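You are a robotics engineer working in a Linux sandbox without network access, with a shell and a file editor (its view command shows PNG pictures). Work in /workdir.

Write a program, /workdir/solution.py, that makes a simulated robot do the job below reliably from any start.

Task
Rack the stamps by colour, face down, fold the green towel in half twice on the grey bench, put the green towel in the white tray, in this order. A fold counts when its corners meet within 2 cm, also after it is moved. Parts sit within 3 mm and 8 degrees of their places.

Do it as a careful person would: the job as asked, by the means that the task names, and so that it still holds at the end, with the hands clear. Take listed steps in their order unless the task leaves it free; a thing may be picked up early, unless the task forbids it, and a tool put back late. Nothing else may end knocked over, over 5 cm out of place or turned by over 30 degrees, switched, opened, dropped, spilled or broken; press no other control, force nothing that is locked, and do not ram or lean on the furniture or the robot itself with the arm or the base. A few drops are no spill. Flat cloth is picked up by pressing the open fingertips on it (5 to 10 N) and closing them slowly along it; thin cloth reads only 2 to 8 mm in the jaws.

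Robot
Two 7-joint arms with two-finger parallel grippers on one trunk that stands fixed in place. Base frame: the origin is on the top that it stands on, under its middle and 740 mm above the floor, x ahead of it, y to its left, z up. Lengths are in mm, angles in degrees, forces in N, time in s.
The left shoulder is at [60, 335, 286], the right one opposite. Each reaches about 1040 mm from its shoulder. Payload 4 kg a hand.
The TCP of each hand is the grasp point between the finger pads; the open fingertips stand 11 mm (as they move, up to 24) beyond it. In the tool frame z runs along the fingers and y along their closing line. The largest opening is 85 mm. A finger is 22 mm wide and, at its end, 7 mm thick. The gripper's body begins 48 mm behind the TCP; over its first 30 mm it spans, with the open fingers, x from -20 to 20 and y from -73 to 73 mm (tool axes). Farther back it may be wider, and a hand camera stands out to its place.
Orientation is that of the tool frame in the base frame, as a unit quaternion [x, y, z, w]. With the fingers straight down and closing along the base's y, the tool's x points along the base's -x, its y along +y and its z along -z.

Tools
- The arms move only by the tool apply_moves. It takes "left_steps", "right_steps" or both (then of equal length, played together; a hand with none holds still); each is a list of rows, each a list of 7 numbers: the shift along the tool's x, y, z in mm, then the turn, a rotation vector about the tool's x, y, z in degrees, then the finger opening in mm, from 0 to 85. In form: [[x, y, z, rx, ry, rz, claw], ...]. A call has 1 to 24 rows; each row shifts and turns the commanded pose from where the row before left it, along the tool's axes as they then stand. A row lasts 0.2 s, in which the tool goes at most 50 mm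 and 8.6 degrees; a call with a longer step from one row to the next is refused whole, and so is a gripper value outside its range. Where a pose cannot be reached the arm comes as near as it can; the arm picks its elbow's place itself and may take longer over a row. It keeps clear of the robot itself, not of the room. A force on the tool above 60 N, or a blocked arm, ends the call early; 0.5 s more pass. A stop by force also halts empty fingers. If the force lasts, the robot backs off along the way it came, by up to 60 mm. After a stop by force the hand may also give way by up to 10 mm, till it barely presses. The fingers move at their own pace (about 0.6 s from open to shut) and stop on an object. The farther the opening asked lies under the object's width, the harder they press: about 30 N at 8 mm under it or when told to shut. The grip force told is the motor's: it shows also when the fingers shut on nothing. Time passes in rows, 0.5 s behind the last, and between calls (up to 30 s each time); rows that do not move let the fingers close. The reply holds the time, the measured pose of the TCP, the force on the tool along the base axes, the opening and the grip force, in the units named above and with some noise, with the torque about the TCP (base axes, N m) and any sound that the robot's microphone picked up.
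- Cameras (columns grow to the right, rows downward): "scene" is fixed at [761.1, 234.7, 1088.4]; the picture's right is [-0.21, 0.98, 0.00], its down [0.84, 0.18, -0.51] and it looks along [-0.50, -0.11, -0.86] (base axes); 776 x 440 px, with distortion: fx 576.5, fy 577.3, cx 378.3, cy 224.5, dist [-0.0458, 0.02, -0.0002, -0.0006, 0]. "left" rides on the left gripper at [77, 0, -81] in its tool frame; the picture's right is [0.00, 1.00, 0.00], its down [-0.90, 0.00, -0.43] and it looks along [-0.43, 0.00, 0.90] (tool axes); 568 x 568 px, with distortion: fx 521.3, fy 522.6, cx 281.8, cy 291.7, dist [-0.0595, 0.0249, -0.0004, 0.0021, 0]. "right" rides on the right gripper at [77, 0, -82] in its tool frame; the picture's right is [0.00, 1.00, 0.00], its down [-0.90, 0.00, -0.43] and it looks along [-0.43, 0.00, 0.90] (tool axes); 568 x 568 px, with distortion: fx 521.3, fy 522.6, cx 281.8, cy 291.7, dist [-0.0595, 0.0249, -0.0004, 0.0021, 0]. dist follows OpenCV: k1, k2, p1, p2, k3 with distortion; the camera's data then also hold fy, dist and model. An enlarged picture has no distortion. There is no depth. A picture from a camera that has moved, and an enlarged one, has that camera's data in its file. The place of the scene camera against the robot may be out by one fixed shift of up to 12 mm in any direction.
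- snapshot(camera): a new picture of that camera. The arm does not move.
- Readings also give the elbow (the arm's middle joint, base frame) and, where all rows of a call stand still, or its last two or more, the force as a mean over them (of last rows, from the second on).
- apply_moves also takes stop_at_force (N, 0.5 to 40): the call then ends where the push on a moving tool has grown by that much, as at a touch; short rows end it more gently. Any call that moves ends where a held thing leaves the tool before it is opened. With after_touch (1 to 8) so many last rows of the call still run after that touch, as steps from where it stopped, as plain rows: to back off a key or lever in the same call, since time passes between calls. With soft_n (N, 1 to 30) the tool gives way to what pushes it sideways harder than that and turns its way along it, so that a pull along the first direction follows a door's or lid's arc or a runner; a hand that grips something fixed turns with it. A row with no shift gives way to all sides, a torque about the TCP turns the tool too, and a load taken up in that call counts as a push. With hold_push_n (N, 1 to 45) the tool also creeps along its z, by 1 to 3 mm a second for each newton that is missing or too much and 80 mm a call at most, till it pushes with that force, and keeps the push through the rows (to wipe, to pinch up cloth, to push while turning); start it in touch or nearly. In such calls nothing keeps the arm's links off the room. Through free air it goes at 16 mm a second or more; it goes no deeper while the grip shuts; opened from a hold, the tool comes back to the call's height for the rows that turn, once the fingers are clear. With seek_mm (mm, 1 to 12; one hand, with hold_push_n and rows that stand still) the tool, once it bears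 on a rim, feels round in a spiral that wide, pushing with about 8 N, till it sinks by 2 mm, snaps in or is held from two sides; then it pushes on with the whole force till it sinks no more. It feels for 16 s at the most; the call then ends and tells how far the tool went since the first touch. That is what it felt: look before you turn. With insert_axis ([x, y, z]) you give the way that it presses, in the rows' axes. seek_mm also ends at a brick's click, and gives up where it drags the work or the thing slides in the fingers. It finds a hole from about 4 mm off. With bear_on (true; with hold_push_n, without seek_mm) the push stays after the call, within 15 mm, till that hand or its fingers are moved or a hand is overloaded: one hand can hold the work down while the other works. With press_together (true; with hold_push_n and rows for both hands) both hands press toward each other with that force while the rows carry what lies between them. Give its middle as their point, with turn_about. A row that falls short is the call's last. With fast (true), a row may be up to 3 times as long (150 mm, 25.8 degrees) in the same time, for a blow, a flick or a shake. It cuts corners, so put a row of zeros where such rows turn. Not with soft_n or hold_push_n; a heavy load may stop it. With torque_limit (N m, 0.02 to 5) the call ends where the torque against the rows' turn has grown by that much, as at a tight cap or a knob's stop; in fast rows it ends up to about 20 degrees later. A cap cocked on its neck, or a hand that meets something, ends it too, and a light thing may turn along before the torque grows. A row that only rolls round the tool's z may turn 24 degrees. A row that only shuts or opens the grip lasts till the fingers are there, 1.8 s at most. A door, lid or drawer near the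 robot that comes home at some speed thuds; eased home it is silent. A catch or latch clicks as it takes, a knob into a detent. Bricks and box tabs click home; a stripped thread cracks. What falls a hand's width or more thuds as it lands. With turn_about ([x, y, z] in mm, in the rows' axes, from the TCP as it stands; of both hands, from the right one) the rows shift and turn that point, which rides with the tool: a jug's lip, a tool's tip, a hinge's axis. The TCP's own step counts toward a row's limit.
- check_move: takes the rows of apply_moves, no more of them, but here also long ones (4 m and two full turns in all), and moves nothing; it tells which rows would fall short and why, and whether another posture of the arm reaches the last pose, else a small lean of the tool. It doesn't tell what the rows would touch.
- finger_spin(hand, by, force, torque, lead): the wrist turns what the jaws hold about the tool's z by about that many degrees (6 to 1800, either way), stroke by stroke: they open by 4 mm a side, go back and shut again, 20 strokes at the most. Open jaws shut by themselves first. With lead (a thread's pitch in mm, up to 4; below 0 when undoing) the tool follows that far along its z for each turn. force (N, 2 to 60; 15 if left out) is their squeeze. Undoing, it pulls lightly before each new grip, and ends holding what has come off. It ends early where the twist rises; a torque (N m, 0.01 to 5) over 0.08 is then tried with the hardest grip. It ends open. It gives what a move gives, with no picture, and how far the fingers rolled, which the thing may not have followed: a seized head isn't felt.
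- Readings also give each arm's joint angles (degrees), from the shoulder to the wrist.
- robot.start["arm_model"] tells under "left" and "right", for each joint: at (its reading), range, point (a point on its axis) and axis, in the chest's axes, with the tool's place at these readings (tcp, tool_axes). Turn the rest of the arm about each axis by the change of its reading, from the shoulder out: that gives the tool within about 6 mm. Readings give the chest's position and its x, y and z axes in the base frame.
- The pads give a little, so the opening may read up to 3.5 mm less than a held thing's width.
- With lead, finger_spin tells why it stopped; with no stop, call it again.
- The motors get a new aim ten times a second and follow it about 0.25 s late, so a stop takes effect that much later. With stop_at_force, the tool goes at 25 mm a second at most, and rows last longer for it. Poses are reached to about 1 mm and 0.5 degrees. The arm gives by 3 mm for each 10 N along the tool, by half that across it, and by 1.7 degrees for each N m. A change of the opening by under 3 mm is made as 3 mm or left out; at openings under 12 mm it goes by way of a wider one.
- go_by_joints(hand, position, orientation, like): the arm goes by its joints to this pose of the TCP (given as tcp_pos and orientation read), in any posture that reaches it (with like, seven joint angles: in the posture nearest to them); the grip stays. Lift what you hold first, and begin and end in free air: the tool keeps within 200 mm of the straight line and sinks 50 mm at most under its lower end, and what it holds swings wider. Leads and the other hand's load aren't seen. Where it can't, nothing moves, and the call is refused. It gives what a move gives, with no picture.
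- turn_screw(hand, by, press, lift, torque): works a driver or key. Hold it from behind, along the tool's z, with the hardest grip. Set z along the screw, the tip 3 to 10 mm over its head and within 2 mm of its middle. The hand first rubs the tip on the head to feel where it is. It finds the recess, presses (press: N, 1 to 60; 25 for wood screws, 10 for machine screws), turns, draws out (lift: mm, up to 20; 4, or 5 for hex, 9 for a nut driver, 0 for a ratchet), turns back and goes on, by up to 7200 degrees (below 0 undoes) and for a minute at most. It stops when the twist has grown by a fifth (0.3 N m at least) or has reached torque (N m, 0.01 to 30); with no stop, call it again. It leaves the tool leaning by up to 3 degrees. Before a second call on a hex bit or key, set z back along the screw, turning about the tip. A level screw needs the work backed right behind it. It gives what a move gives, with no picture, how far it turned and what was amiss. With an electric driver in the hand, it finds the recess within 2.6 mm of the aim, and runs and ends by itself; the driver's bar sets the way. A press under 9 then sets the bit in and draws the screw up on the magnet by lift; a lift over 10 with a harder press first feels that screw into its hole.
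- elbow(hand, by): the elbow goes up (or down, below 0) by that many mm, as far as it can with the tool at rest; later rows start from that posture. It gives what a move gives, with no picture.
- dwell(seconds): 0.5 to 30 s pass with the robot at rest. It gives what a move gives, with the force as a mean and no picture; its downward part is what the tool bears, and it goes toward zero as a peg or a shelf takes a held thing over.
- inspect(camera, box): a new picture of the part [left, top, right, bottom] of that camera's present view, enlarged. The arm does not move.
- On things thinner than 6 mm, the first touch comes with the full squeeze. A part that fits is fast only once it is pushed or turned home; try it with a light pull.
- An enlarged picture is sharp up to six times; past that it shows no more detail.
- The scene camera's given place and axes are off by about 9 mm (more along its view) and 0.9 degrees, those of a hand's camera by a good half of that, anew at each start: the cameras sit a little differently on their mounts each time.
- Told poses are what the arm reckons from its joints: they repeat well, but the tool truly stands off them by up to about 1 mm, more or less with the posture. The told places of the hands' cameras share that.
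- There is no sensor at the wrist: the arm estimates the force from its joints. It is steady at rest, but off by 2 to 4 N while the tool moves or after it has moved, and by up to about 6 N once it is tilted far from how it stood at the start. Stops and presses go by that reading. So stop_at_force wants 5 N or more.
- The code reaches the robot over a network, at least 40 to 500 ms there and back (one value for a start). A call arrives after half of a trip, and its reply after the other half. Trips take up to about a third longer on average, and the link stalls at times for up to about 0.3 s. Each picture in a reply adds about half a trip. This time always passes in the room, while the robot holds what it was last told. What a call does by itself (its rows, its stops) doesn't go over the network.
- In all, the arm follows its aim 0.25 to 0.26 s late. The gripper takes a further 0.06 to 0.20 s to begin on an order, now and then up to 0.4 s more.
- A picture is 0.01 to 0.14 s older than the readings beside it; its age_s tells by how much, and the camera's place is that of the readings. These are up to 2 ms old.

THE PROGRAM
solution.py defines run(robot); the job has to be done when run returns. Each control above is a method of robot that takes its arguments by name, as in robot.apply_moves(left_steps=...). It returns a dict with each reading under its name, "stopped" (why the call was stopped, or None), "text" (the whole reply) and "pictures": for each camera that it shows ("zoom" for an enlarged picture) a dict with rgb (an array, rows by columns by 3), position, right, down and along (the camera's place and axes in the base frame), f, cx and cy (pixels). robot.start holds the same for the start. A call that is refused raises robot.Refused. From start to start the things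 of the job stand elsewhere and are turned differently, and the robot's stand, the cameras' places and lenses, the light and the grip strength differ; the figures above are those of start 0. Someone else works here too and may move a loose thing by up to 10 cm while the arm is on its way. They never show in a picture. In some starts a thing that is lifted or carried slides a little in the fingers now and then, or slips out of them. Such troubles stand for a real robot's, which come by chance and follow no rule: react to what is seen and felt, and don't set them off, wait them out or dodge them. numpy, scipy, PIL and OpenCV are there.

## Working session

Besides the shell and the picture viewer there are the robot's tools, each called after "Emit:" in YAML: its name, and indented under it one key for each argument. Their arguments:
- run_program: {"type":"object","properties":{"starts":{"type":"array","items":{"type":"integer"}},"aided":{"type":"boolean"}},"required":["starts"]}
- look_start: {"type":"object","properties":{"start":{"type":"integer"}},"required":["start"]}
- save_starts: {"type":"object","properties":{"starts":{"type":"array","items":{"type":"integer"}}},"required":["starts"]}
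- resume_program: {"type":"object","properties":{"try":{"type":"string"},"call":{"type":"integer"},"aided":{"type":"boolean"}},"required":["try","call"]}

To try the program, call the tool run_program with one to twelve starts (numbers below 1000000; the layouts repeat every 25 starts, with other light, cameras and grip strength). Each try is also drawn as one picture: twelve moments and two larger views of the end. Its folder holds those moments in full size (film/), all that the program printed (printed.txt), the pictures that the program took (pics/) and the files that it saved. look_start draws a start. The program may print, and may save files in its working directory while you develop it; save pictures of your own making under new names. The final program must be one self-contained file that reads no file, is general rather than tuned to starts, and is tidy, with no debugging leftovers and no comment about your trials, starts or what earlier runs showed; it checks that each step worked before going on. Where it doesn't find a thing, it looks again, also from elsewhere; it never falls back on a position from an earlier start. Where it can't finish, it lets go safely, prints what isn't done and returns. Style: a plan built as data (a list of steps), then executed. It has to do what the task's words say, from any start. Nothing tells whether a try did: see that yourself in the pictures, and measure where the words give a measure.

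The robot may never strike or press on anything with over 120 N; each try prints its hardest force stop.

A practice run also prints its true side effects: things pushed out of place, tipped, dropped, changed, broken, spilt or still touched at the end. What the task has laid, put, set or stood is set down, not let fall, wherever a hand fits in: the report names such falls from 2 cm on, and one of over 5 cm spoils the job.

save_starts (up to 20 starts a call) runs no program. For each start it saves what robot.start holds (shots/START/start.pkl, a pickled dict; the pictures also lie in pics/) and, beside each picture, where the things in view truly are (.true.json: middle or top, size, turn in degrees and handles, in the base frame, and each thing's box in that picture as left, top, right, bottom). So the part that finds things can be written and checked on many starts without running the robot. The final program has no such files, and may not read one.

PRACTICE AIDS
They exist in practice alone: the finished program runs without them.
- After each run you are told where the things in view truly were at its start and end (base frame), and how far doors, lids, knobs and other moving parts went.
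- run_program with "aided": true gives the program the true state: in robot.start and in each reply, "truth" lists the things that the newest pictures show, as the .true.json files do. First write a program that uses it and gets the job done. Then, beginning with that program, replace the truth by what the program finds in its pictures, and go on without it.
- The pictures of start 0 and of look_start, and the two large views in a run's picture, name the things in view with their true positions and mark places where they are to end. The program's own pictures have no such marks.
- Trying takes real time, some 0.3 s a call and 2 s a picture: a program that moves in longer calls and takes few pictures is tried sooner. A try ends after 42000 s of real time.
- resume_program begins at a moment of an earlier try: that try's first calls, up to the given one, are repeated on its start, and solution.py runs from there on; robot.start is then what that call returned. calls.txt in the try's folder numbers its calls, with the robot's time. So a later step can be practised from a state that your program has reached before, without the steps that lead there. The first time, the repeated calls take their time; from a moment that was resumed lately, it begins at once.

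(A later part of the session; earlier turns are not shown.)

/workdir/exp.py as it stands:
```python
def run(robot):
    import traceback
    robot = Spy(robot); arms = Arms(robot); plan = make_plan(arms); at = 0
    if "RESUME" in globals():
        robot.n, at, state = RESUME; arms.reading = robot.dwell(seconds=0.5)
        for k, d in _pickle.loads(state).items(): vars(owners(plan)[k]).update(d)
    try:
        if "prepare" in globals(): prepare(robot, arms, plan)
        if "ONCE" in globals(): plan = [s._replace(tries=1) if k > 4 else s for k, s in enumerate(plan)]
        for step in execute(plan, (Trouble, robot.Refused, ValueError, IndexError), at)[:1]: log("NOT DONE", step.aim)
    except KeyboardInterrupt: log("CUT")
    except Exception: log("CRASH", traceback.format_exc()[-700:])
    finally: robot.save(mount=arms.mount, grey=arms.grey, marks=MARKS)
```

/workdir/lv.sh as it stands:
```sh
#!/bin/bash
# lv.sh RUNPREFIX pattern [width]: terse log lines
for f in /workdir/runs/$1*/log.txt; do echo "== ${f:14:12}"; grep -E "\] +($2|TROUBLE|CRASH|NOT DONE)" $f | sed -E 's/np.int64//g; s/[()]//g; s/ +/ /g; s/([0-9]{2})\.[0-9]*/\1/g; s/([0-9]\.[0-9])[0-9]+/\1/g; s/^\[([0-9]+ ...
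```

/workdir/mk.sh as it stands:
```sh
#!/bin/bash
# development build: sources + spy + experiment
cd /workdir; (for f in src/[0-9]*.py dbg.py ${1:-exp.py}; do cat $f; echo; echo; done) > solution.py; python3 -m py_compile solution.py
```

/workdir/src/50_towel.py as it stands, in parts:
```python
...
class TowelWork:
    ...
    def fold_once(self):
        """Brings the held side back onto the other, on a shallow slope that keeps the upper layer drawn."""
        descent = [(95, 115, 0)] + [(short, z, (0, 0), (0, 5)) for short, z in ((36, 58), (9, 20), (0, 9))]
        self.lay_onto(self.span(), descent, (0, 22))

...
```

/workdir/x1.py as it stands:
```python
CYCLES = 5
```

```bash
cd /workdir && ./lv.sh 055 'see|ends' 200; cat src/30_stamps.py
```

```text
== 055_start186
575 ends {[442,128],[146,142]} 295 T[[442,-5,137],[157,-4,136],[153,136,11],[444,129,1]]
580 see down [426 107 10] T[[437,106,32],[151,124,31],[155,149,12],[445,134,1]]
587 see up [427 128 117] T[[438,136,1],[151,149,15],[155,154,4],[445,133,1]]
# ---------------------------------------------------------------- racking the stamps

STAMP_OPENING, STAMP_RELEASE = 36.0, 29.0
GRIP_DEPTH = 20.0
CARRY_HEIGHT = 80.0
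NUDGES = [0 * UP] + [reach * towards(turn + third) for reach, turn in ((0.8, 0), (1.2, 60)) for third in (0, 120, 240)]
PAD_MIDDLE, CLOSING_LINE = np.array([0.0, 0.0, 17.0]), np.array([0.0, 1.0, 0.0])

# A stamp in the hand: its face's centre and its axis in the tool frame,
# and by how many rows the camera showed its landmarks off their places when it was taken.
Hold = namedtuple("Hold", "face axis bias")


def landmarks(hold):
    """The centre of a held stamp's back and the front of its die's edge, in the tool frame."""
    front = np.cross(hold.axis, CLOSING_LINE)
    return hold.face + [STAMP_HEIGHT * hold.axis, DIE_HEIGHT * hold.axis + STAMP_RADIUS * front]


def slipped(hold, shift, slide, tilt):
    """The hold after the stamp has moved across and along itself, and turned between the pads."""
    turn = Rotation.from_rotvec(tilt * CLOSING_LINE, degrees=True)
    face = hold.face + shift * np.cross(hold.axis, CLOSING_LINE) - slide * hold.axis
    return hold._replace(face=PAD_MIDDLE + turn.apply(face - PAD_MIDDLE), axis=turn.apply(hold.axis))


def grip_on_top(top, yaw, pitch):
    """The pose in which the fingers reach GRIP_DEPTH down the sides of an upright stamp."""
    rotation = attitude(yaw, pitch)
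    lean = np.radians(abs(pitch))
    pad = np.asarray(top, float) + UP * (11 * (np.cos(lean) + np.sin(lean)) - GRIP_DEPTH)
    return Pose(pad - rotation.apply(UP * (tip_reach(2 * STAMP_RADIUS) - 11)), rotation)


class StampWork:
    """Puts each stamp into the hole of its colour. The left arm reaches all of them clear of the wall."""

    def __init__(self, arms):
        self.arms, self.hand = arms, "left"
        self.holes = np.zeros((0, 3))
        self.shades = np.zeros((0, 3))
        self.tints = {}
        self.petals = {}
        self.loose = {}
        self.racked = set()
        self.spots = []
        self.hold = None
        self.tops = np.zeros((0, 3))

    def name(self, stamp):
        return colour_name(self.shades[stamp]) + " stamp"

    def make_room(self):
        """Parks the right arm high up and brings the left one over the stamps."""
        self.arms.swing("right", Pose(np.array([610.0, -180.0, 615.0]), attitude(-75, 0, 50)))
        self.arms.swing("left", looking_at([300, -80, STAMP_HEIGHT], 330, 75))

    def view_from(self, pose, opening=WIDE):
        self.arms.travel(self.hand, pose, opening)
        return self.arms.look(self.hand)

    def overview(self, distance=330):
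        """Pictures from above of the stretch of bench beside the wall."""
        for x, y in ((220, -100), (220, -265), (340, -290), (340, -110), (340, 70), (240, 70)):
            yield self.arms.look_down(self.hand, [x, y, STAMP_HEIGHT], distance)

    def find_rack(self):
        """Finds the holes and their colours, and from views of them the camera's mounting error."""
        self.make_room()
        for view in itertools.chain(self.overview(), self.overview(260)):
            rings = find_rings(view)
            if len(rings) >= 3:
                break
        else:
            raise Trouble("the rack is not to be seen")
        for distance in (330, 270):
            view = self.view_from(looking_at((rings.min(0) + rings.max(0)) / 2, distance, 90, 20))
            rings = find_rings(view)
            if len(rings) < 3:
                raise Trouble("the rack is not to be seen from above")
        views = [view] + [self.view_from(looking_at(rings.mean(0), 215, yaw, pitch))
                          for yaw, pitch in ((30, 10), (90, 0), (150, 10), (220, -5))]
        for _ in range(2):
            sightings = [(number, length(rings - ring).argmin(), view.pixels(ring))
                         for number, view in enumerate(views) for ring in find_rings(view)
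                         if length(rings - ring).min() < 20]
            mount, rings = calibrate(views, sightings, rings, free=True)
        if len(sightings) < 3 * len(rings) or np.abs(rings[:, 2] - RACK_HEIGHT).max() > 3:
            raise Trouble("the views of the rack do not agree")
        self.arms.mount[self.hand], self.holes = mount, rings
        self.arms.grey[self.hand] = bench_grey(views[0])
        self.shades = np.median([[tint(np.median(view.sample(circle_points(ring, [RING_MIDDLE]))[:, 0], 0), grey)
                                  for ring in rings] for view, grey in zip(views, map(bench_grey, views))], 0)
        log("mount", mount, "holes", rings.mean(0), [self.name(i) for i in range(len(rings))])

    def top_height(self):
        return STAMP_HEIGHT + self.holes[:, 2].mean() - RACK_HEIGHT

    def survey(self):
        """Finds the stamps. Each has a flower of its own, and is paired with a hole by its colour."""
        places = {}
        for distance in (330, 270):
            for view in self.overview(distance):
                grey = bench_grey(view)
                for centre, petals, colour in find_stamp_tops(view, seen_grid(view, self.top_height(), 0.5)):
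                    self.tints.setdefault(petals, []).append(tint(colour, grey))
                    places.setdefault(petals, []).append(centre)
            if len(places) >= len(self.holes):
                break
        if not places:
            raise Trouble("no stamp is to be seen")
        flowers = list(self.tints)
        unlike = length(np.array([np.median(self.tints[petals], 0) for petals in flowers])[:, None] - self.shades)
        self.petals = {stamp: flowers[flower] for flower, stamp in zip(*optimize.linear_sum_assignment(unlike ** 2))}
        tops = {stamp: np.median(places[petals], 0) for stamp, petals in self.petals.items() if petals in places}
        self.racked = {stamp for stamp, top in tops.items() if length((self.holes[stamp] - top)[:2]) < 12}
        self.loose = {stamp: top for stamp, top in tops.items() if length((self.holes - top)[:, :2]).min() > 25}
        log("survey", {self.name(k)[:-6]: (v, len(places.get(v, ()))) for k, v in self.petals.items()}, len(self.loose), len(self.racked))

    def posts(self, without):
        others = [(*top[:2], STAMP_RADIUS, STAMP_HEIGHT) for stamp, top in self.loose.items() if stamp != without]
        racked = [(*self.holes[stamp][:2], STAMP_RADIUS, STAMP_HEIGHT + 8) for stamp in self.racked]
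        return fixed_posts(self.hand) + others + racked

    def merit(self, pose, opening, posts):
        """How roomy and easy a pose and the way straight up from it are."""
        ends = (pose, raised(pose, CARRY_HEIGHT))
        gap = min(clearance(end, opening, posts) for end in ends)
        return min(gap, 10) + min(gap, 3) * 4 + min(10, *(ease(self.hand, end) for end in ends))

    def choose_grip(self, stamp):
        """The pitch of the hand, and its yaw at the stamp and at the hole, that leave it most room."""
        posts, choices = self.posts(stamp), []
        seat = at_height(self.holes[stamp], STAMP_HEIGHT)
        for pitch in (0, 10, -10, 20, -20, 30, -30):
            def best(top, opening):
                return max((self.merit(grip_on_top(top, yaw, pitch), opening, posts) - abs(yaw - 135) / 200, yaw)
                           for yaw in range(-30, 270, 15))
            (take, take_yaw), (put, put_yaw) = best(self.loose[stamp], STAMP_OPENING), best(seat, STAMP_RELEASE)
            choices.append((take + put - abs(pitch) / 10, pitch, take_yaw, put_yaw))
        log("grip", max(choices))
        return max(choices)[1:]

    def check_grip(self):
        if abs(self.arms.opening(self.hand) - 2 * STAMP_RADIUS) > 4:
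            self.hold = None
            raise Trouble("the stamp is not in the fingers")

    def sight(self, view, stamp):
        """The rows of a picture in which the held stamp's landmarks are seen."""
        position, rotation = self.arms.pose(self.hand)
        face, axis = position + rotation.apply(self.hold.face), rotation.apply(self.hold.axis)
        back = find_shaded_flower(view, face + STAMP_HEIGHT * axis, self.petals[stamp], 9)
        edge = find_die_edge(view, face, axis, np.cross(axis, rotation.apply(CLOSING_LINE)))
        return view.pixels([back, edge])[:, 1]

    def expect(self, view, hold):
        """The rows of a picture in which a hold has its landmarks."""
        position, rotation = self.arms.pose(self.hand)
        return view.pixels(position + rotation.apply(landmarks(hold)))[:, 1] + hold.bias

    def note_slip(self, view, stamp, slide):
        """Corrects the hold by what a picture shows; slide is how far the stamp may well have slid along itself."""
        seen = self.sight(view, stamp)
        change = np.abs(seen - self.expect(view, self.hold))
        credible = (np.abs(self.hold.bias) < 15) & (change < 45)
        log("sight", seen - self.expect(view, self.hold), (thing(self.name(stamp)[:-6] + " clay") or {}).get("tilt"))

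        def misfit(slip):
            return np.r_[credible * (seen - self.expect(view, slipped(self.hold, *slip))), slip / (1, slide, sway)]

        sway = 15 if credible.all() else 2
        if (credible * change).max() > 2:
            log("slipped", optimize.least_squares(misfit, np.zeros(3)).x)
            self.hold = slipped(self.hold, *optimize.least_squares(misfit, np.zeros(3)).x)

    def grasp(self, pose, face, axis):
        """Comes down to a pose and grips the stamp that has this face and axis."""
        arms, hand = self.arms, self.hand
        arms.move({hand: raised(pose, GRIP_DEPTH + 6)}, 20, {hand: STAMP_OPENING})
        if arms.push({hand: pose}, 5, stop_at_force=8):
            raise Trouble("the fingers met something beside the stamp")
        arms.set_grip({hand: 0}, 3)
        arms.pause()
        position, rotation = arms.pose(hand)
        self.hold = Hold(rotation.inv().apply(face - position), rotation.inv().apply(axis), np.zeros(2))
        self.check_grip()

    def standing(self, place, rotation):
        """The pose, turned least from a rotation, in which the held stamp stands upright on a place."""
        axis = rotation.apply(self.hold.axis)
        upright = Rotation.from_rotvec(unit(np.cross(axis, UP)) * np.arccos(min(axis[2], 1))) * rotation
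        return Pose(place - upright.apply(self.hold.face), upright)

    def insert(self, stamp, rotation):
        """Lowers the held stamp into its hole, aiming by a picture of both. If it meets the rim, it tries close by."""
        arms, hand, hole = self.arms, self.hand, self.holes[stamp]
        aim, axis = hole, self.hold.axis

        def over_hole(height):
            return self.standing(aim + height * UP, rotation)

        for touches, nudge in enumerate(NUDGES):
            arms.move({hand: over_hole(40)}, 15)
            view = arms.look(hand)
            self.check_grip()
            self.note_slip(view, stamp, 0.3 if touches else 6)
            if self.hold.axis @ axis < np.cos(np.radians(12)):
                break
            ring, _, share = fit_circle(view, hole, RING_RADIUS)
            aim = (ring if share > 0.5 else hole) + nudge
            log("aim", (ring - hole)[:2], round(share, 2))
            arms.move({hand: over_hole(20)}, 15)
            if not arms.push({hand: over_hole(3)}, 4, stop_at_force=7):
                arms.settle(hand, over_hole(3))
                arms.follow({hand: [over_hole(height) for height in np.r_[2:-3:-1, -3:-RACK_HEIGHT:-2.5]]},
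                            stop_at_force=7)
            depth = over_hole(0).position[2] - arms.pose(hand).position[2]
            log("down", arms.pose(hand).position - over_hole(0).position)
            if depth >= HOLE_DEPTH / 2:
                return
            if depth < -1:
                self.hold = self.hold._replace(face=self.hold.face + depth * self.hold.axis)
        raise Trouble(f"the {self.name(stamp)} does not go into its hole")

    def rack(self, stamp):
        arms, hand = self.arms, self.hand
        log("==", self.name(stamp))
        pitch, yaw, put_yaw = self.choose_grip(stamp)
        view = self.view_from(grip_on_top(self.loose[stamp] + CARRY_HEIGHT * UP, yaw, pitch), STAMP_OPENING + 14)
        flowers = find_flowers(view, Grid(self.loose[stamp] - 15, self.loose[stamp] + 15, self.top_height(), 0.4))
        top = next((centre for centre, petals, _ in flowers if petals == self.petals[stamp]), None)
        if top is None:
            raise Trouble(f"the {self.name(stamp)} is no longer where it was")
        self.grasp(grip_on_top(top, yaw, pitch), top - STAMP_HEIGHT * UP, UP)
        view = arms.look(hand)
        self.hold = self.hold._replace(bias=self.sight(view, stamp) - self.expect(view, self.hold))
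        log("gripped", arms.opening(hand), self.hold.face, self.hold.bias)
        self.rise()
        del self.loose[stamp]
        arms.travel(hand, self.standing(at_height(self.holes[stamp], CARRY_HEIGHT), attitude(put_yaw, pitch)), 0, 25)
        self.insert(stamp, attitude(put_yaw, pitch))
        self.release()
        self.racked.add(stamp)

    def rise(self):
        """Takes the hand straight up, to where it carries a stamp over the others."""
        height = CARRY_HEIGHT + STAMP_HEIGHT - self.arms.pose(self.hand).position[2]
        if height > 5:
            self.arms.move({self.hand: self.arms.shifted(self.hand, height * UP)}, 20)

    def release(self):
        self.arms.set_grip({self.hand: max(STAMP_RELEASE, self.arms.grip[self.hand])})
        self.hold = None
        self.rise()

    def put_down(self):
        """Sets the held stamp on a free spot: on its face if the grip allows it, else ready for a slanted grip."""
        arms, hand = self.arms, self.hand
        rotation, taken = arms.pose(hand).rotation, np.array([*self.holes, *self.loose.values(), *self.spots])[:, :2]
        spots = [at_height(self.holes.mean(0) + (x, y, 0), 0) for x in (150, 190, 230) for y in range(40, -121, -40)]
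        spot = max(spots, key=lambda spot: min(length(taken - spot[:2]).min(), 80))
        self.spots.append(spot)
        if self.hold.axis[2] < -0.6:
            poses = [self.standing(spot, turned(rotation, turn)) for turn in sorted(range(-180, 180, 20), key=abs)]
        else:
            course = heading(rotation.apply(self.hold.axis))
            poses = [Pose(spot + STAMP_RADIUS * UP - lying.apply(self.hold.face), lying)
                     for lying in (turned(rotation, way - course) for way in (45, 30, 55))]
        pose = max(poses, key=lambda pose: self.merit(pose, STAMP_OPENING, self.posts(None)))
        arms.travel(hand, raised(pose, CARRY_HEIGHT), 0, 25)
        arms.push({hand: raised(pose, -10)}, 3, stop_at_force=7)
        log("put down", arms.pose(hand).position - pose.position, angles_of(pose.rotation))
        if arms.pose(hand).position[2] > pose.position[2] + 15:
            raise Trouble("something is in the way of the stamp")
        self.release()

    def let_go(self):
        """Sets down a stamp that is still in the hand, and raises the hand."""
        if self.hold and self.arms.opening(self.hand) > STAMP_RADIUS:
            self.rise()
            self.put_down()
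        else:
            self.release()

    def find_fallen(self, stamp):
        """How plainly a stamp is seen lying on the bench, its centre, and the way from its face to its back."""
        shade = self.shades[stamp]
        near = max((find_lying_stamp(view, seen_grid(view, STAMP_RADIUS, 2.0), shade, self.holes)
                    for view in self.overview()), key=lambda outline: outline[0])[1]
        view = self.arms.look_down(self.hand, near, 260)
        return find_lying_stamp(view, Grid(near - 50, near + 50, STAMP_RADIUS, 1.0), shade, self.holes)

    def raise_fallen(self):
        """Stands up stamps that lie on the bench. That takes a slanted grip; without room for it, they move first."""
        arms, hand = self.arms, self.hand
        for stamp in set(range(len(self.holes))) - self.racked:
            for _ in range(3):
                plainness, centre, course = self.find_fallen(stamp)
                log("lying", self.name(stamp), plainness, centre, course, thing(self.name(stamp)[:-6] + " clay"))
                if plainness < 0:
                    break
                top, axis = centre + STAMP_RADIUS * UP, towards(course)
                grips = [grip_on_top(top, course + turn, pitch)
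                         for turn, pitch in ((0, 48), *itertools.product((0, 180), (0, 20, -20)))]
                pose = max(grips, key=lambda pose: self.merit(pose, STAMP_OPENING, self.posts(stamp)))
                arms.travel(hand, raised(pose, CARRY_HEIGHT), STAMP_OPENING)
                self.grasp(pose, centre - STAMP_HEIGHT / 2 * axis, axis)
                self.let_go()
                if pose is grips[0]:
                    break

    def rack_all(self):
        self.let_go()
        self.survey()
        for stamp in sorted(self.loose, key=lambda stamp: length(self.loose[stamp] - self.holes.mean(0))):
            self.rack(stamp)

    def rack_grid(self):
        """A raster through the backs of the racked stamps."""
        level = self.holes[:, 2].mean() + STAMP_HEIGHT - HOLE_DEPTH
        return Grid(self.holes.min(0) - 35, self.holes.max(0) + 35, level, 0.5)

    def check_rack(self):
        """Makes sure that each hole has its own stamp in it, back up."""
        tops = {}
        for distance, yaw, pitch in ((270, 90, 20), (220, 120, 15), (240, 60, 15)):
            view = self.view_from(looking_at(self.holes.mean(0), distance, yaw, pitch))
            for centre, petals, _ in find_flowers(view, self.rack_grid()):
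                apart = length(self.holes[:, :2] - centre[:2])
                if apart.min() < 4 and self.petals.get(apart.argmin()) == petals:
                    tops.setdefault(apart.argmin(), centre)
            if len(tops) == len(self.holes):
                break
        self.tops, self.racked = np.array(list(tops.values())), set(tops)
        missing = [self.name(stamp) for stamp in range(len(self.holes)) if stamp not in tops]
        if missing:
            raise Trouble("not in the rack: " + ", ".join(missing))
        self.arms.posts = [(x, y, 0.75 * RACK_PITCH, z) for x, y, z in self.tops]

    def hand_over(self):
        """Brings the right hand in, and finds its camera's mounting error from the racked stamps."""
        arms, middle = self.arms, self.tops.mean(0)
        arms.rest("left")
        arms.swing("right", looking_at(middle + (90, 0, 0), 330, 0, 35, -12))
        views = []
        for station in ((300, 0, 35, -12), (175, 0, 25, -20), (175, -30, 45, -15)):
            arms.move({"right": looking_at(middle, *station)})
            views.append(arms.look("right"))
        sightings = [(number, length(self.tops - centre).argmin(), view.pixels(centre))
                     for number, view in enumerate(views) for centre, *_ in find_flowers(view, self.rack_grid())]
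        if len(sightings) < 2 * len(self.tops):
            raise Trouble("the right hand's camera does not see the racked stamps")
        arms.mount["right"], _ = calibrate(views, sightings, self.tops, free=False)
        arms.grey["right"] = bench_grey(views[0])
        arms.rest("right")
```

```bash
cd /workdir && sed -i 's/self.lay_onto(self.span(), descent, (0, 22))/self.lay_onto(self.span(), descent, (-1, 22))/' src/50_towel.py && ./mk.sh "x1.py exp.py" && rm -rf src_good6 && cp -r src src_good6
```

```text
(no output)
```

Emit:
run_program:
  starts: [187,188,189,190,191,192,193,194,195,196,197,198]
  aided: true

```text
start 187: the program ran to its end; ended at 808 s after 500 calls; force stops 0; side effects: none; picture: runs/056_start187/film.png
truly, at the start (base frame, mm): red clay stamp middle [382.0, -82.0, 25.0], turned -93.0 degrees; orange clay stamp middle [306.0, -110.0, 25.0], turned -127.0 degrees; yellow clay stamp middle [387.0, -182.0, 25.0], turned -127.0 degrees; green clay stamp middle [255.0, -56.0, 25.0], turned 97.0 degrees; blue clay stamp middle [270.0, -207.0, 25.0], turned 76.0 degrees; purple clay stamp middle [234.0, -294.0, 25.0], turned -47.0 degrees; pink clay stamp middle [343.0, -248.0, 25.0], turned 112.0 degrees; white clay stamp middle [327.0, -166.0, 25.0], turned -27.0 degrees; black clay stamp middle [231.0, -127.0, 25.0], turned -55.0 degrees; green towel middle [197.0, 190.0, 22.0], its own corners [[298.0, 252.0, 1.0], [200.0, 219.0, 1.0], [59.0, 237.0, 1.0], [157.0, 43.0, 1.0]], 28% lying open; grey bench top [100.0, 150.0, 0.0], turned 90.0 degrees; towel tray top [250.0, 510.0, 4.0], turned 90.0 degrees
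truly, at the end (base frame, mm): red clay stamp middle [95.0, -214.0, 33.0], turned -138.0 degrees; orange clay stamp middle [96.0, -171.0, 33.0], turned -111.0 degrees; yellow clay stamp middle [95.0, -126.0, 33.0], turned -127.0 degrees; green clay stamp middle [139.0, -214.0, 33.0], turned -143.0 degrees; blue clay stamp middle [140.0, -170.0, 33.0], turned 76.0 degrees; pink clay stamp middle [184.0, -213.0, 33.0], turned 97.0 degrees; white clay stamp middle [183.0, -170.0, 33.0], turned -27.0 degrees; black clay stamp middle [184.0, -127.0, 33.0], turned -55.0 degrees; green towel middle [256.0, 511.0, 8.0], its own corners [[190.0, 611.0, 5.0], [199.0, 606.0, 21.0], [186.0, 604.0, 8.0], [187.0, 602.0, 6.0]], 27% lying open; grey bench top [100.0, 150.0, 0.0], turned 90.0 degrees; towel tray top [250.0, 510.0, 4.0], turned 90.0 degrees

start 188: the program ran to its end; ended at 1277 s after 711 calls; force stops 0; side effects: none; picture: runs/056_start188/film.png
truly, at the start (base frame, mm): red clay stamp middle [337.0, -38.0, 25.0], turned -29.0 degrees; orange clay stamp middle [75.0, -256.0, 25.0], turned -54.0 degrees; yellow clay stamp middle [268.0, -307.0, 25.0], turned 21.0 degrees; green clay stamp middle [229.0, -112.0, 25.0], turned -45.0 degrees; blue clay stamp middle [226.0, -226.0, 25.0], turned 64.0 degrees; purple clay stamp middle [323.0, -157.0, 25.0], turned 66.0 degrees; pink clay stamp middle [367.0, -250.0, 25.0], turned 57.0 degrees; white clay stamp middle [240.0, -163.0, 25.0], turned 125.0 degrees; black clay stamp middle [240.0, 18.0, 25.0], turned -5.0 degrees; green towel middle [179.0, 124.0, 20.0], its own corners [[291.0, 185.0, 1.0], [193.0, 157.0, 1.0], [12.0, 123.0, 1.0], [120.0, 16.0, 1.0]], 27% lying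 open; grey bench top [100.0, 150.0, 0.0], turned 90.0 degrees; towel tray top [250.0, 510.0, 4.0], turned 90.0 degrees
truly, at the end (base frame, mm): red clay stamp middle [97.0, -214.0, 33.0], turned -74.0 degrees; orange clay stamp middle [96.0, -170.0, 33.0], turned 81.0 degrees; yellow clay stamp middle [97.0, -126.0, 33.0], turned 20.0 degrees; green clay stamp middle [140.0, -214.0, 33.0], turned -60.0 degrees; blue clay stamp middle [141.0, -170.0, 33.0], turned 79.0 degrees; purple clay stamp middle [140.0, -126.0, 33.0], turned 51.0 degrees; pink clay stamp middle [184.0, -214.0, 33.0], turned 11.0 degrees; white clay stamp middle [184.0, -169.0, 33.0], turned 125.0 degrees; black clay stamp middle [184.0, -125.0, 33.0], turned 85.0 degrees; green towel middle [257.0, 512.0, 8.0], its own corners [[185.0, 607.0, 14.0], [188.0, 606.0, 12.0], [191.0, 608.0, 9.0], [195.0, 602.0, 23.0]], 27% lying open; grey bench top [100.0, 150.0, 0.0], turned 90.0 degrees; towel tray top [250.0, 510.0, 4.0], turned 90.0 degrees
take the towel by a short side: no free corner of the towel is to be seen
take the opposite corner: stopped in row 10 (right hand): the held thing left the tool; the commanded pose is now the measured one
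find the towel's flat side: the towel does not lie flat
lay half of the towel down: the towel's side was not smooth when it was taken

start 189: the program ran to its end; ended at 1533 s after 875 calls; force stops 0; side effects: none; picture: runs/056_start189/film.png
truly, at the start (base frame, mm): red clay stamp middle [355.0, -64.0, 25.0], turned -43.0 degrees; orange clay stamp middle [178.0, -294.0, 25.0], turned -168.0 degrees; yellow clay stamp middle [302.0, -68.0, 25.0], turned 75.0 degrees; green clay stamp middle [218.0, -116.0, 25.0], turned 174.0 degrees; blue clay stamp middle [204.0, -60.0, 25.0], turned 80.0 degrees; purple clay stamp middle [341.0, -181.0, 25.0], turned 127.0 degrees; pink clay stamp middle [356.0, -287.0, 25.0], turned -174.0 degrees; white clay stamp middle [231.0, -243.0, 25.0], turned -6.0 degrees; black clay stamp middle [355.0, 6.0, 25.0], turned 54.0 degrees; green towel middle [200.0, 170.0, 17.0], its own corners [[277.0, 265.0, 1.0], [185.0, 202.0, 1.0], [48.0, 164.0, 1.0], [248.0, 22.0, 1.0]], 31% lying open; grey bench top [100.0, 150.0, 0.0], turned 90.0 degrees; towel tray top [250.0, 510.0, 4.0], turned 90.0 degrees; white tray middle [250.0, 510.0, 15.0], turned 90.0 degrees
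truly, at the end (base frame, mm): red clay stamp middle [95.0, -214.0, 33.0], turned 2.0 degrees; orange clay stamp middle [96.0, -169.0, 33.0], turned -168.0 degrees; yellow clay stamp middle [95.0, -126.0, 33.0], turned 60.0 degrees; green clay stamp middle [140.0, -215.0, 33.0], turned 174.0 degrees; blue clay stamp middle [140.0, -171.0, 33.0], turned 80.0 degrees; purple clay stamp middle [140.0, -126.0, 33.0], turned 126.0 degrees; pink clay stamp middle [183.0, -215.0, 33.0], turned -175.0 degrees; white clay stamp middle [184.0, -170.0, 33.0], turned -6.0 degrees; black clay stamp middle [184.0, -126.0, 33.0], turned 54.0 degrees; green towel middle [255.0, 511.0, 8.0], its own corners [[193.0, 609.0, 5.0], [190.0, 606.0, 9.0], [185.0, 608.0, 7.0], [189.0, 607.0, 6.0]], 26% lying open; grey bench top [100.0, 150.0, 0.0], turned 90.0 degrees; towel tray top [250.0, 510.0, 4.0], turned 90.0 degrees
take the towel by a short side: the towel's short side does not lie free
take the towel by a short side: the towel's short side does not lie free
take the towel by a short side: the towel's short side does not come free
take the opposite corner: stopped in row 13 (right hand): the held thing left the tool; the commanded pose is now the measured one

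start 190: the program ran to its end; ended at 961 s after 559 calls; force stops 0; side effects: none; picture: runs/056_start190/film.png
truly, at the start (base frame, mm): red clay stamp middle [283.0, -9.0, 25.0], turned -23.0 degrees; orange clay stamp middle [226.0, -230.0, 25.0], turned 119.0 degrees; yellow clay stamp middle [268.0, -311.0, 25.0], turned 6.0 degrees; green clay stamp middle [243.0, -69.0, 25.0], turned 113.0 degrees; blue clay stamp middle [218.0, -139.0, 25.0], turned -168.0 degrees; purple clay stamp middle [359.0, -152.0, 25.0], turned 55.0 degrees; pink clay stamp middle [409.0, -131.0, 25.0], turned 70.0 degrees; white clay stamp middle [407.0, -176.0, 25.0], turned -153.0 degrees; black clay stamp middle [325.0, -48.0, 25.0], turned 3.0 degrees; green towel middle [161.0, 199.0, 23.0], its own corners [[286.0, 245.0, 6.0], [169.0, 243.0, 1.0], [57.0, 271.0, 5.0], [109.0, 70.0, 1.0]], 26% lying open; towel tray top [250.0, 510.0, 4.0], turned 90.0 degrees
truly, at the end (base frame, mm): red clay stamp middle [96.0, -214.0, 33.0], turned -69.0 degrees; orange clay stamp middle [96.0, -171.0, 33.0], turned 134.0 degrees; yellow clay stamp middle [95.0, -126.0, 33.0], turned -10.0 degrees; green clay stamp middle [139.0, -214.0, 33.0], turned -142.0 degrees; blue clay stamp middle [140.0, -170.0, 33.0], turned -167.0 degrees; purple clay stamp middle [140.0, -125.0, 33.0], turned -35.0 degrees; pink clay stamp middle [184.0, -214.0, 33.0], turned 71.0 degrees; white clay stamp middle [184.0, -170.0, 33.0], turned -152.0 degrees; black clay stamp middle [184.0, -126.0, 33.0], turned 18.0 degrees; green towel middle [257.0, 506.0, 8.0], its own corners [[185.0, 587.0, 12.0], [183.0, 588.0, 11.0], [182.0, 602.0, 5.0], [208.0, 615.0, 5.0]],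 27% lying open; grey bench top [100.0, 150.0, 0.0], turned 90.0 degrees; towel tray top [250.0, 510.0, 4.0], turned 90.0 degrees
take the towel by a short side: stopped in row 3 (left hand): the held thing left the tool; the commanded pose is now the measured one

start 191: the program ran to its end; ended at 906 s after 530 calls; force stops 0; side effects: none; picture: runs/056_start191/film.png
truly, at the start (base frame, mm): red clay stamp middle [316.0, -28.0, 25.0], turned -74.0 degrees; orange clay stamp middle [303.0, -355.0, 25.0], turned -172.0 degrees; yellow clay stamp middle [405.0, -93.0, 25.0], turned 117.0 degrees; green clay stamp middle [223.0, -42.0, 25.0], turned -82.0 degrees; blue clay stamp middle [276.0, -136.0, 25.0], turned -15.0 degrees; purple clay stamp middle [378.0, -177.0, 25.0], turned 110.0 degrees; pink clay stamp middle [343.0, -308.0, 25.0], turned -135.0 degrees; white clay stamp middle [191.0, -300.0, 25.0], turned 89.0 degrees; black clay stamp middle [317.0, -101.0, 25.0], turned -81.0 degrees; green towel middle [175.0, 174.0, 21.0], its own corners [[259.0, 277.0, 1.0], [177.0, 217.0, 1.0], [30.0, 185.0, 12.0], [186.0, 86.0, 1.0]], 25% lying open; towel tray top [250.0, 510.0, 4.0], turned 90.0 degrees
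truly, at the end (base frame, mm): red clay stamp middle [96.0, -214.0, 33.0], turned 1.0 degrees; orange clay stamp middle [96.0, -170.0, 33.0], turned -172.0 degrees; green clay stamp middle [140.0, -214.0, 33.0], turned 24.0 degrees; blue clay stamp middle [141.0, -170.0, 33.0], turned 0.0 degrees; purple clay stamp middle [139.0, -126.0, 33.0], turned 110.0 degrees; pink clay stamp middle [184.0, -214.0, 33.0], turned 135.0 degrees; white clay stamp middle [184.0, -169.0, 33.0], turned 90.0 degrees; black clay stamp middle [184.0, -125.0, 33.0], turned -95.0 degrees; green towel middle [256.0, 511.0, 8.0], its own corners [[183.0, 604.0, 12.0], [188.0, 605.0, 10.0], [190.0, 607.0, 7.0], [193.0, 607.0, 12.0]], 27% lying open; grey bench top [100.0, 150.0, 0.0], turned 90.0 degrees; towel tray top [250.0, 510.0, 4.0], turned 90.0 degrees
rack the stamps by colour, face down: the red stamp is no longer where it was

start 192: the program ran to its end; ended at 840 s after 475 calls; force stops 0; side effects: none; picture: runs/056_start192/film.png
truly, at the start (base frame, mm): red clay stamp middle [338.0, -52.0, 25.0], turned 16.0 degrees; orange clay stamp middle [176.0, -295.0, 25.0], turned -108.0 degrees; yellow clay stamp middle [336.0, -246.0, 25.0], turned 160.0 degrees; green clay stamp middle [222.0, 15.0, 25.0], turned 88.0 degrees; blue clay stamp middle [381.0, -101.0, 25.0], turned 72.0 degrees; purple clay stamp middle [220.0, -213.0, 25.0], turned 91.0 degrees; pink clay stamp middle [402.0, -274.0, 25.0], turned 95.0 degrees; white clay stamp middle [310.0, -374.0, 25.0], turned -58.0 degrees; black clay stamp middle [282.0, -140.0, 25.0], turned 61.0 degrees; green towel middle [209.0, 184.0, 18.0], its own corners [[318.0, 251.0, 1.0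], [208.0, 225.0, 1.0], [61.0, 228.0, 9.0], [128.0, 68.0, 1.0]], 28% lying open; grey bench top [100.0, 150.0, 0.0], turned 90.0 degrees; towel tray top [250.0, 510.0, 4.0], turned 90.0 degrees
truly, at the end (base frame, mm): red clay stamp middle [96.0, -213.0, 33.0], turned -28.0 degrees; orange clay stamp middle [96.0, -170.0, 33.0], turned -108.0 degrees; yellow clay stamp middle [96.0, -126.0, 33.0], turned 160.0 degrees; green clay stamp middle [140.0, -215.0, 33.0], turned 103.0 degrees; blue clay stamp middle [140.0, -170.0, 33.0], turned 72.0 degrees; purple clay stamp middle [140.0, -125.0, 33.0], turned 91.0 degrees; pink clay stamp middle [184.0, -213.0, 33.0], turned 5.0 degrees; white clay stamp middle [184.0, -170.0, 33.0], turned -162.0 degrees; black clay stamp middle [184.0, -126.0, 33.0], turned 76.0 degrees; green towel middle [256.0, 509.0, 9.0], its own corners [[191.0, 608.0, 5.0], [191.0, 606.0, 14.0], [188.0, 604.0, 8.0], [189.0, 600.0, 7.0]], 27% lying open; towel tray top [250.0, 510.0, 4.0], turned 90.0 degrees

start 193: the program ran to its end; ended at 2298 s after 1145 calls; force stops 0; side effects: none; picture: runs/056_start193/film.png
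truly, at the start (base frame, mm): red clay stamp middle [265.0, -38.0, 25.0], turned -86.0 degrees; orange clay stamp middle [240.0, -220.0, 25.0], turned 74.0 degrees; yellow clay stamp middle [371.0, -77.0, 25.0], turned -107.0 degrees; green clay stamp middle [179.0, -42.0, 25.0], turned -139.0 degrees; blue clay stamp middle [220.0, -168.0, 25.0], turned -106.0 degrees; purple clay stamp middle [335.0, -133.0, 25.0], turned 101.0 degrees; pink clay stamp middle [292.0, -298.0, 25.0], turned 121.0 degrees; white clay stamp middle [196.0, -345.0, 25.0], turned -14.0 degrees; black clay stamp middle [274.0, -137.0, 25.0], turned -11.0 degrees; green towel middle [160.0, 160.0, 19.0], its own corners [[250.0, 249.0, 1.0], [161.0, 201.0, 1.0], [11.0, 178.0, 1.0], [166.0, 1.0, 1.0]], 30% lying open; grey bench top [100.0, 150.0, 0.0], turned 90.0 degrees; towel tray top [250.0, 510.0, 4.0], turned 90.0 degrees
truly, at the end (base frame, mm): red clay stamp middle [95.0, -214.0, 33.0], turned -131.0 degrees; orange clay stamp middle [96.0, -170.0, 33.0], turned 89.0 degrees; yellow clay stamp middle [96.0, -127.0, 33.0], turned -107.0 degrees; green clay stamp middle [140.0, -214.0, 33.0], turned -34.0 degrees; blue clay stamp middle [140.0, -169.0, 33.0], turned -106.0 degrees; purple clay stamp middle [139.0, -126.0, 33.0], turned 101.0 degrees; pink clay stamp middle [184.0, -215.0, 33.0], turned 76.0 degrees; white clay stamp middle [185.0, -170.0, 33.0], turned -74.0 degrees; black clay stamp middle [184.0, -126.0, 33.0], turned -11.0 degrees; green towel middle [258.0, 509.0, 9.0], its own corners [[193.0, 607.0, 21.0], [215.0, 590.0, 10.0], [199.0, 605.0, 18.0], [189.0, 597.0, 20.0]], 26% lying open; grey bench top [100.0, 150.0, 0.0], turned 90.0 degrees; towel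 tray top [250.0, 510.0, 4.0], turned 90.0 degrees
lay half of the towel down: the towel's side was not smooth when it was taken
lay half of the towel down: the towel's side was not smooth when it was taken
lay half of the towel down: the towel's side was not smooth when it was taken
find the towel's flat side: the towel does not come smooth
lay half of the towel down: a corner of the towel is rolled up
lay half of the towel down: the towel's side was not smooth when it was taken
lay half of the towel down: a corner of the towel is rolled up
find the towel's flat side: the towel does not come smooth
find the towel's flat side: the towel does not lie flat
take the towel by a short side: the left hand has no hold of the towel
lay half of the towel down: the towel does not lie down straight

start 194: the program ran to its end; ended at 934 s after 568 calls; force stops 0; side effects: none; picture: runs/056_start194/film.png
truly, at the start (base frame, mm): red clay stamp middle [283.0, 29.0, 25.0], turned 32.0 degrees; orange clay stamp middle [161.0, -307.0, 25.0], turned 65.0 degrees; yellow clay stamp middle [325.0, -60.0, 25.0], turned 92.0 degrees; green clay stamp middle [265.0, -22.0, 25.0], turned 91.0 degrees; blue clay stamp middle [228.0, -160.0, 25.0], turned -40.0 degrees; purple clay stamp middle [391.0, -76.0, 25.0], turned 120.0 degrees; pink clay stamp middle [401.0, -144.0, 25.0], turned 8.0 degrees; white clay stamp middle [377.0, -252.0, 25.0], turned -52.0 degrees; black clay stamp middle [380.0, -30.0, 25.0], turned 19.0 degrees; green towel middle [198.0, 180.0, 18.0], its own corners [[293.0, 256.0, 1.0], [191.0, 213.0, 1.0], [45.0, 202.0, 7.0], [142.0, 63.0, 1.0]], 24% lying open; grey bench top [100.0, 150.0, 0.0], turned 90.0 degrees;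 towel tray top [250.0, 510.0, 4.0], turned 90.0 degrees
truly, at the end (base frame, mm): red clay stamp middle [96.0, -213.0, 33.0], turned -29.0 degrees; orange clay stamp middle [96.0, -170.0, 33.0], turned 65.0 degrees; yellow clay stamp middle [97.0, -126.0, 33.0], turned 75.0 degrees; green clay stamp middle [141.0, -214.0, 33.0], turned -164.0 degrees; blue clay stamp middle [140.0, -169.0, 33.0], turned -37.0 degrees; purple clay stamp middle [141.0, -126.0, 33.0], turned 30.0 degrees; pink clay stamp middle [184.0, -213.0, 33.0], turned 8.0 degrees; white clay stamp middle [185.0, -170.0, 33.0], turned -39.0 degrees; black clay stamp middle [184.0, -126.0, 33.0], turned -71.0 degrees; green towel middle [256.0, 512.0, 8.0], its own corners [[197.0, 612.0, 7.0], [193.0, 608.0, 16.0], [188.0, 607.0, 9.0], [189.0, 606.0, 7.0]], 27% lying open; grey bench top [100.0, 150.0, 0.0], turned 90.0 degrees; towel tray top [250.0, 510.0, 4.0], turned 90.0 degrees
fold the towel in half again: stopped in row 3 (left hand): the held thing left the tool; the commanded pose is now the measured one
check the towel in the tray: the towel does not lie inside the tray

start 195: the program ran to its end; ended at 930 s after 510 calls; force stops 0; side effects: none; picture: runs/056_start195/film.png
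truly, at the start (base frame, mm): red clay stamp middle [404.0, -58.0, 25.0], turned 62.0 degrees; orange clay stamp middle [213.0, -247.0, 25.0], turned -27.0 degrees; yellow clay stamp middle [397.0, -170.0, 25.0], turned -81.0 degrees; green clay stamp middle [222.0, -106.0, 25.0], turned 131.0 degrees; blue clay stamp middle [225.0, -151.0, 25.0], turned -137.0 degrees; purple clay stamp middle [298.0, -206.0, 25.0], turned -80.0 degrees; pink clay stamp middle [375.0, -363.0, 25.0], turned 106.0 degrees; white clay stamp middle [385.0, -254.0, 25.0], turned 150.0 degrees; black clay stamp middle [352.0, -133.0, 25.0], turned 149.0 degrees; green towel middle [186.0, 153.0, 19.0], its own corners [[283.0, 218.0, 1.0], [162.0, 209.0, 1.0], [57.0, 199.0, 1.0], [165.0, -4.0, 1.0]], 30% lying open; towel tray top [250.0, 510.0, 4.0], turned 90.0 degrees
truly, at the end (base frame, mm): red clay stamp middle [97.0, -213.0, 33.0], turned 17.0 degrees; orange clay stamp middle [96.0, -169.0, 33.0], turned -2.0 degrees; yellow clay stamp middle [97.0, -126.0, 33.0], turned -80.0 degrees; green clay stamp middle [140.0, -215.0, 33.0], turned -125.0 degrees; blue clay stamp middle [140.0, -169.0, 33.0], turned -137.0 degrees; purple clay stamp middle [140.0, -127.0, 33.0], turned -95.0 degrees; pink clay stamp middle [184.0, -214.0, 33.0], turned -14.0 degrees; white clay stamp middle [184.0, -169.0, 33.0], turned 90.0 degrees; black clay stamp middle [184.0, -125.0, 33.0], turned 164.0 degrees; green towel middle [259.0, 510.0, 8.0], its own corners [[193.0, 607.0, 5.0], [200.0, 606.0, 24.0], [187.0, 604.0, 8.0], [188.0, 603.0, 6.0]], 26% lying open; grey bench top [100.0, 150.0, 0.0], turned 90.0 degrees; towel tray top [250.0, 510.0, 4.0], turned 90.0 degrees

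start 196: the program ran to its end; ended at 942 s after 557 calls; force stops 0; side effects: none; picture: runs/056_start196/film.png
truly, at the start (base frame, mm): red clay stamp middle [410.0, -84.0, 25.0], turned -36.0 degrees; orange clay stamp middle [145.0, -282.0, 25.0], turned -45.0 degrees; yellow clay stamp middle [307.0, -147.0, 25.0], turned 100.0 degrees; green clay stamp middle [289.0, 38.0, 25.0], turned 37.0 degrees; blue clay stamp middle [261.0, -91.0, 25.0], turned -178.0 degrees; purple clay stamp middle [381.0, -168.0, 25.0], turned 79.0 degrees; pink clay stamp middle [321.0, -191.0, 25.0], turned -23.0 degrees; white clay stamp middle [263.0, -373.0, 25.0], turned 63.0 degrees; black clay stamp middle [218.0, 12.0, 25.0], turned 117.0 degrees; green towel middle [202.0, 169.0, 18.0], its own corners [[318.0, 224.0, 1.0], [219.0, 210.0, 1.0], [53.0, 237.0, 1.0], [157.0, 105.0, 31.0]], 23% lying open; towel tray top [250.0, 510.0, 4.0], turned 90.0 degrees; white tray middle [250.0, 510.0, 15.0], turned 90.0 degrees
truly, at the end (base frame, mm): red clay stamp middle [96.0, -213.0, 33.0], turned -81.0 degrees; orange clay stamp middle [96.0, -169.0, 33.0], turned -75.0 degrees; yellow clay stamp middle [95.0, -126.0, 33.0], turned 85.0 degrees; green clay stamp middle [140.0, -214.0, 33.0], turned 37.0 degrees; blue clay stamp middle [140.0, -171.0, 33.0], turned -163.0 degrees; purple clay stamp middle [140.0, -125.0, 33.0], turned 79.0 degrees; pink clay stamp middle [183.0, -214.0, 33.0], turned -23.0 degrees; white clay stamp middle [184.0, -169.0, 33.0], turned -57.0 degrees; black clay stamp middle [184.0, -125.0, 33.0], turned 117.0 degrees; green towel middle [262.0, 512.0, 9.0], its own corners [[202.0, 613.0, 12.0], [201.0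, 602.0, 5.0], [195.0, 606.0, 6.0], [189.0, 604.0, 15.0]], 26% lying open; towel tray top [250.0, 510.0, 4.0], turned 90.0 degrees
lay half of the towel down: the towel's side was not smooth when it was taken

start 197: the program ran to its end; ended at 879 s after 478 calls; force stops 0; side effects: none; picture: runs/056_start197/film.png
truly, at the start (base frame, mm): red clay stamp middle [392.0, -22.0, 25.0], turned -122.0 degrees; orange clay stamp middle [311.0, -103.0, 25.0], turned 100.0 degrees; yellow clay stamp middle [399.0, -126.0, 25.0], turned -128.0 degrees; green clay stamp middle [267.0, -31.0, 25.0], turned -154.0 degrees; blue clay stamp middle [230.0, -119.0, 25.0], turned 37.0 degrees; purple clay stamp middle [333.0, -192.0, 25.0], turned 126.0 degrees; pink clay stamp middle [383.0, -203.0, 25.0], turned -155.0 degrees; white clay stamp middle [386.0, -246.0, 25.0], turned -172.0 degrees; black clay stamp middle [366.0, 53.0, 25.0], turned 178.0 degrees; green towel middle [169.0, 193.0, 20.0], its own corners [[220.0, 310.0, 2.0], [157.0, 240.0, 1.0], [21.0, 177.0, 1.0], [184.0, 107.0, 1.0]], 25% lying open; grey bench top [100.0, 150.0, 0.0], turned 90.0 degrees; towel tray top [250.0, 510.0, 4.0], turned 90.0 degrees
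truly, at the end (base frame, mm): yellow clay stamp middle [96.0, -125.0, 33.0], turned -128.0 degrees; green clay stamp middle [141.0, -213.0, 33.0], turned -35.0 degrees; pink clay stamp middle [185.0, -214.0, 33.0], turned -141.0 degrees; white clay stamp middle [184.0, -170.0, 33.0], turned 98.0 degrees; green towel middle [256.0, 510.0, 8.0], its own corners [[192.0, 612.0, 5.0], [194.0, 602.0, 17.0], [183.0, 601.0, 8.0], [188.0, 605.0, 5.0]], 27% lying open; grey bench top [100.0, 150.0, 0.0], turned 90.0 degrees; towel tray top [250.0, 510.0, 4.0], turned 90.0 degrees

start 198: the program ran to its end; ended at 2009 s after 1052 calls; force stops 0; side effects: none; picture: runs/056_start198/film.png
truly, at the start (base frame, mm): red clay stamp middle [351.0, -158.0, 25.0], turned -69.0 degrees; orange clay stamp middle [220.0, -210.0, 25.0], turned 61.0 degrees; yellow clay stamp middle [417.0, -212.0, 25.0], turned -64.0 degrees; green clay stamp middle [269.0, -57.0, 25.0], turned 89.0 degrees; blue clay stamp middle [220.0, -122.0, 25.0], turned -149.0 degrees; purple clay stamp middle [190.0, -291.0, 25.0], turned -124.0 degrees; pink clay stamp middle [390.0, -310.0, 25.0], turned 10.0 degrees; white clay stamp middle [227.0, -375.0, 25.0], turned -78.0 degrees; black clay stamp middle [371.0, -51.0, 25.0], turned -7.0 degrees; green towel middle [124.0, 187.0, 24.0], its own corners [[227.0, 241.0, 1.0], [111.0, 231.0, 2.0], [23.0, 242.0, 10.0], [91.0, 47.0, 1.0]], 26% lying open; towel tray top [250.0, 510.0, 4.0], turned 90.0 degrees
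truly, at the end (base frame, mm): red clay stamp middle [96.0, -214.0, 33.0], turned -99.0 degrees; orange clay stamp middle [96.0, -171.0, 33.0], turned 61.0 degrees; yellow clay stamp middle [96.0, -126.0, 33.0], turned -64.0 degrees; green clay stamp middle [140.0, -213.0, 33.0], turned -166.0 degrees; blue clay stamp middle [141.0, -170.0, 33.0], turned -134.0 degrees; purple clay stamp middle [139.0, -126.0, 33.0], turned -139.0 degrees; pink clay stamp middle [184.0, -214.0, 33.0], turned -95.0 degrees; white clay stamp middle [184.0, -170.0, 33.0], turned 177.0 degrees; black clay stamp middle [184.0, -126.0, 33.0], turned -7.0 degrees; green towel middle [240.0, 54.0, 3.0], its own corners [[345.0, -95.0, 6.0], [340.0, 188.0, 13.0], [289.0, 203.0, 2.0], [288.0, -88.0, 12.0]], 52% lying open; grey bench top [100.0, 150.0, 0.0], turned 90.0 degrees; towel tray top [250.0, 510.0, 4.0], turned 90.0 degrees; white tray middle [250.0, 510.0, 15.0], turned 90.0 degrees
find the towel's flat side: the towel does not lie flat
take the towel by a short side: the other hand leaves no room at the towel's tip
take the towel by a short side: no free corner of the towel is to be seen
take the towel by a short side: the towel's short side does not come free
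lay half of the towel down: the towel's side was not smooth when it was taken
lay half of the towel down: a corner of the towel is rolled up
lay half of the towel down: a corner of the towel is rolled up
find the towel's flat side: the towel does not come smooth
```

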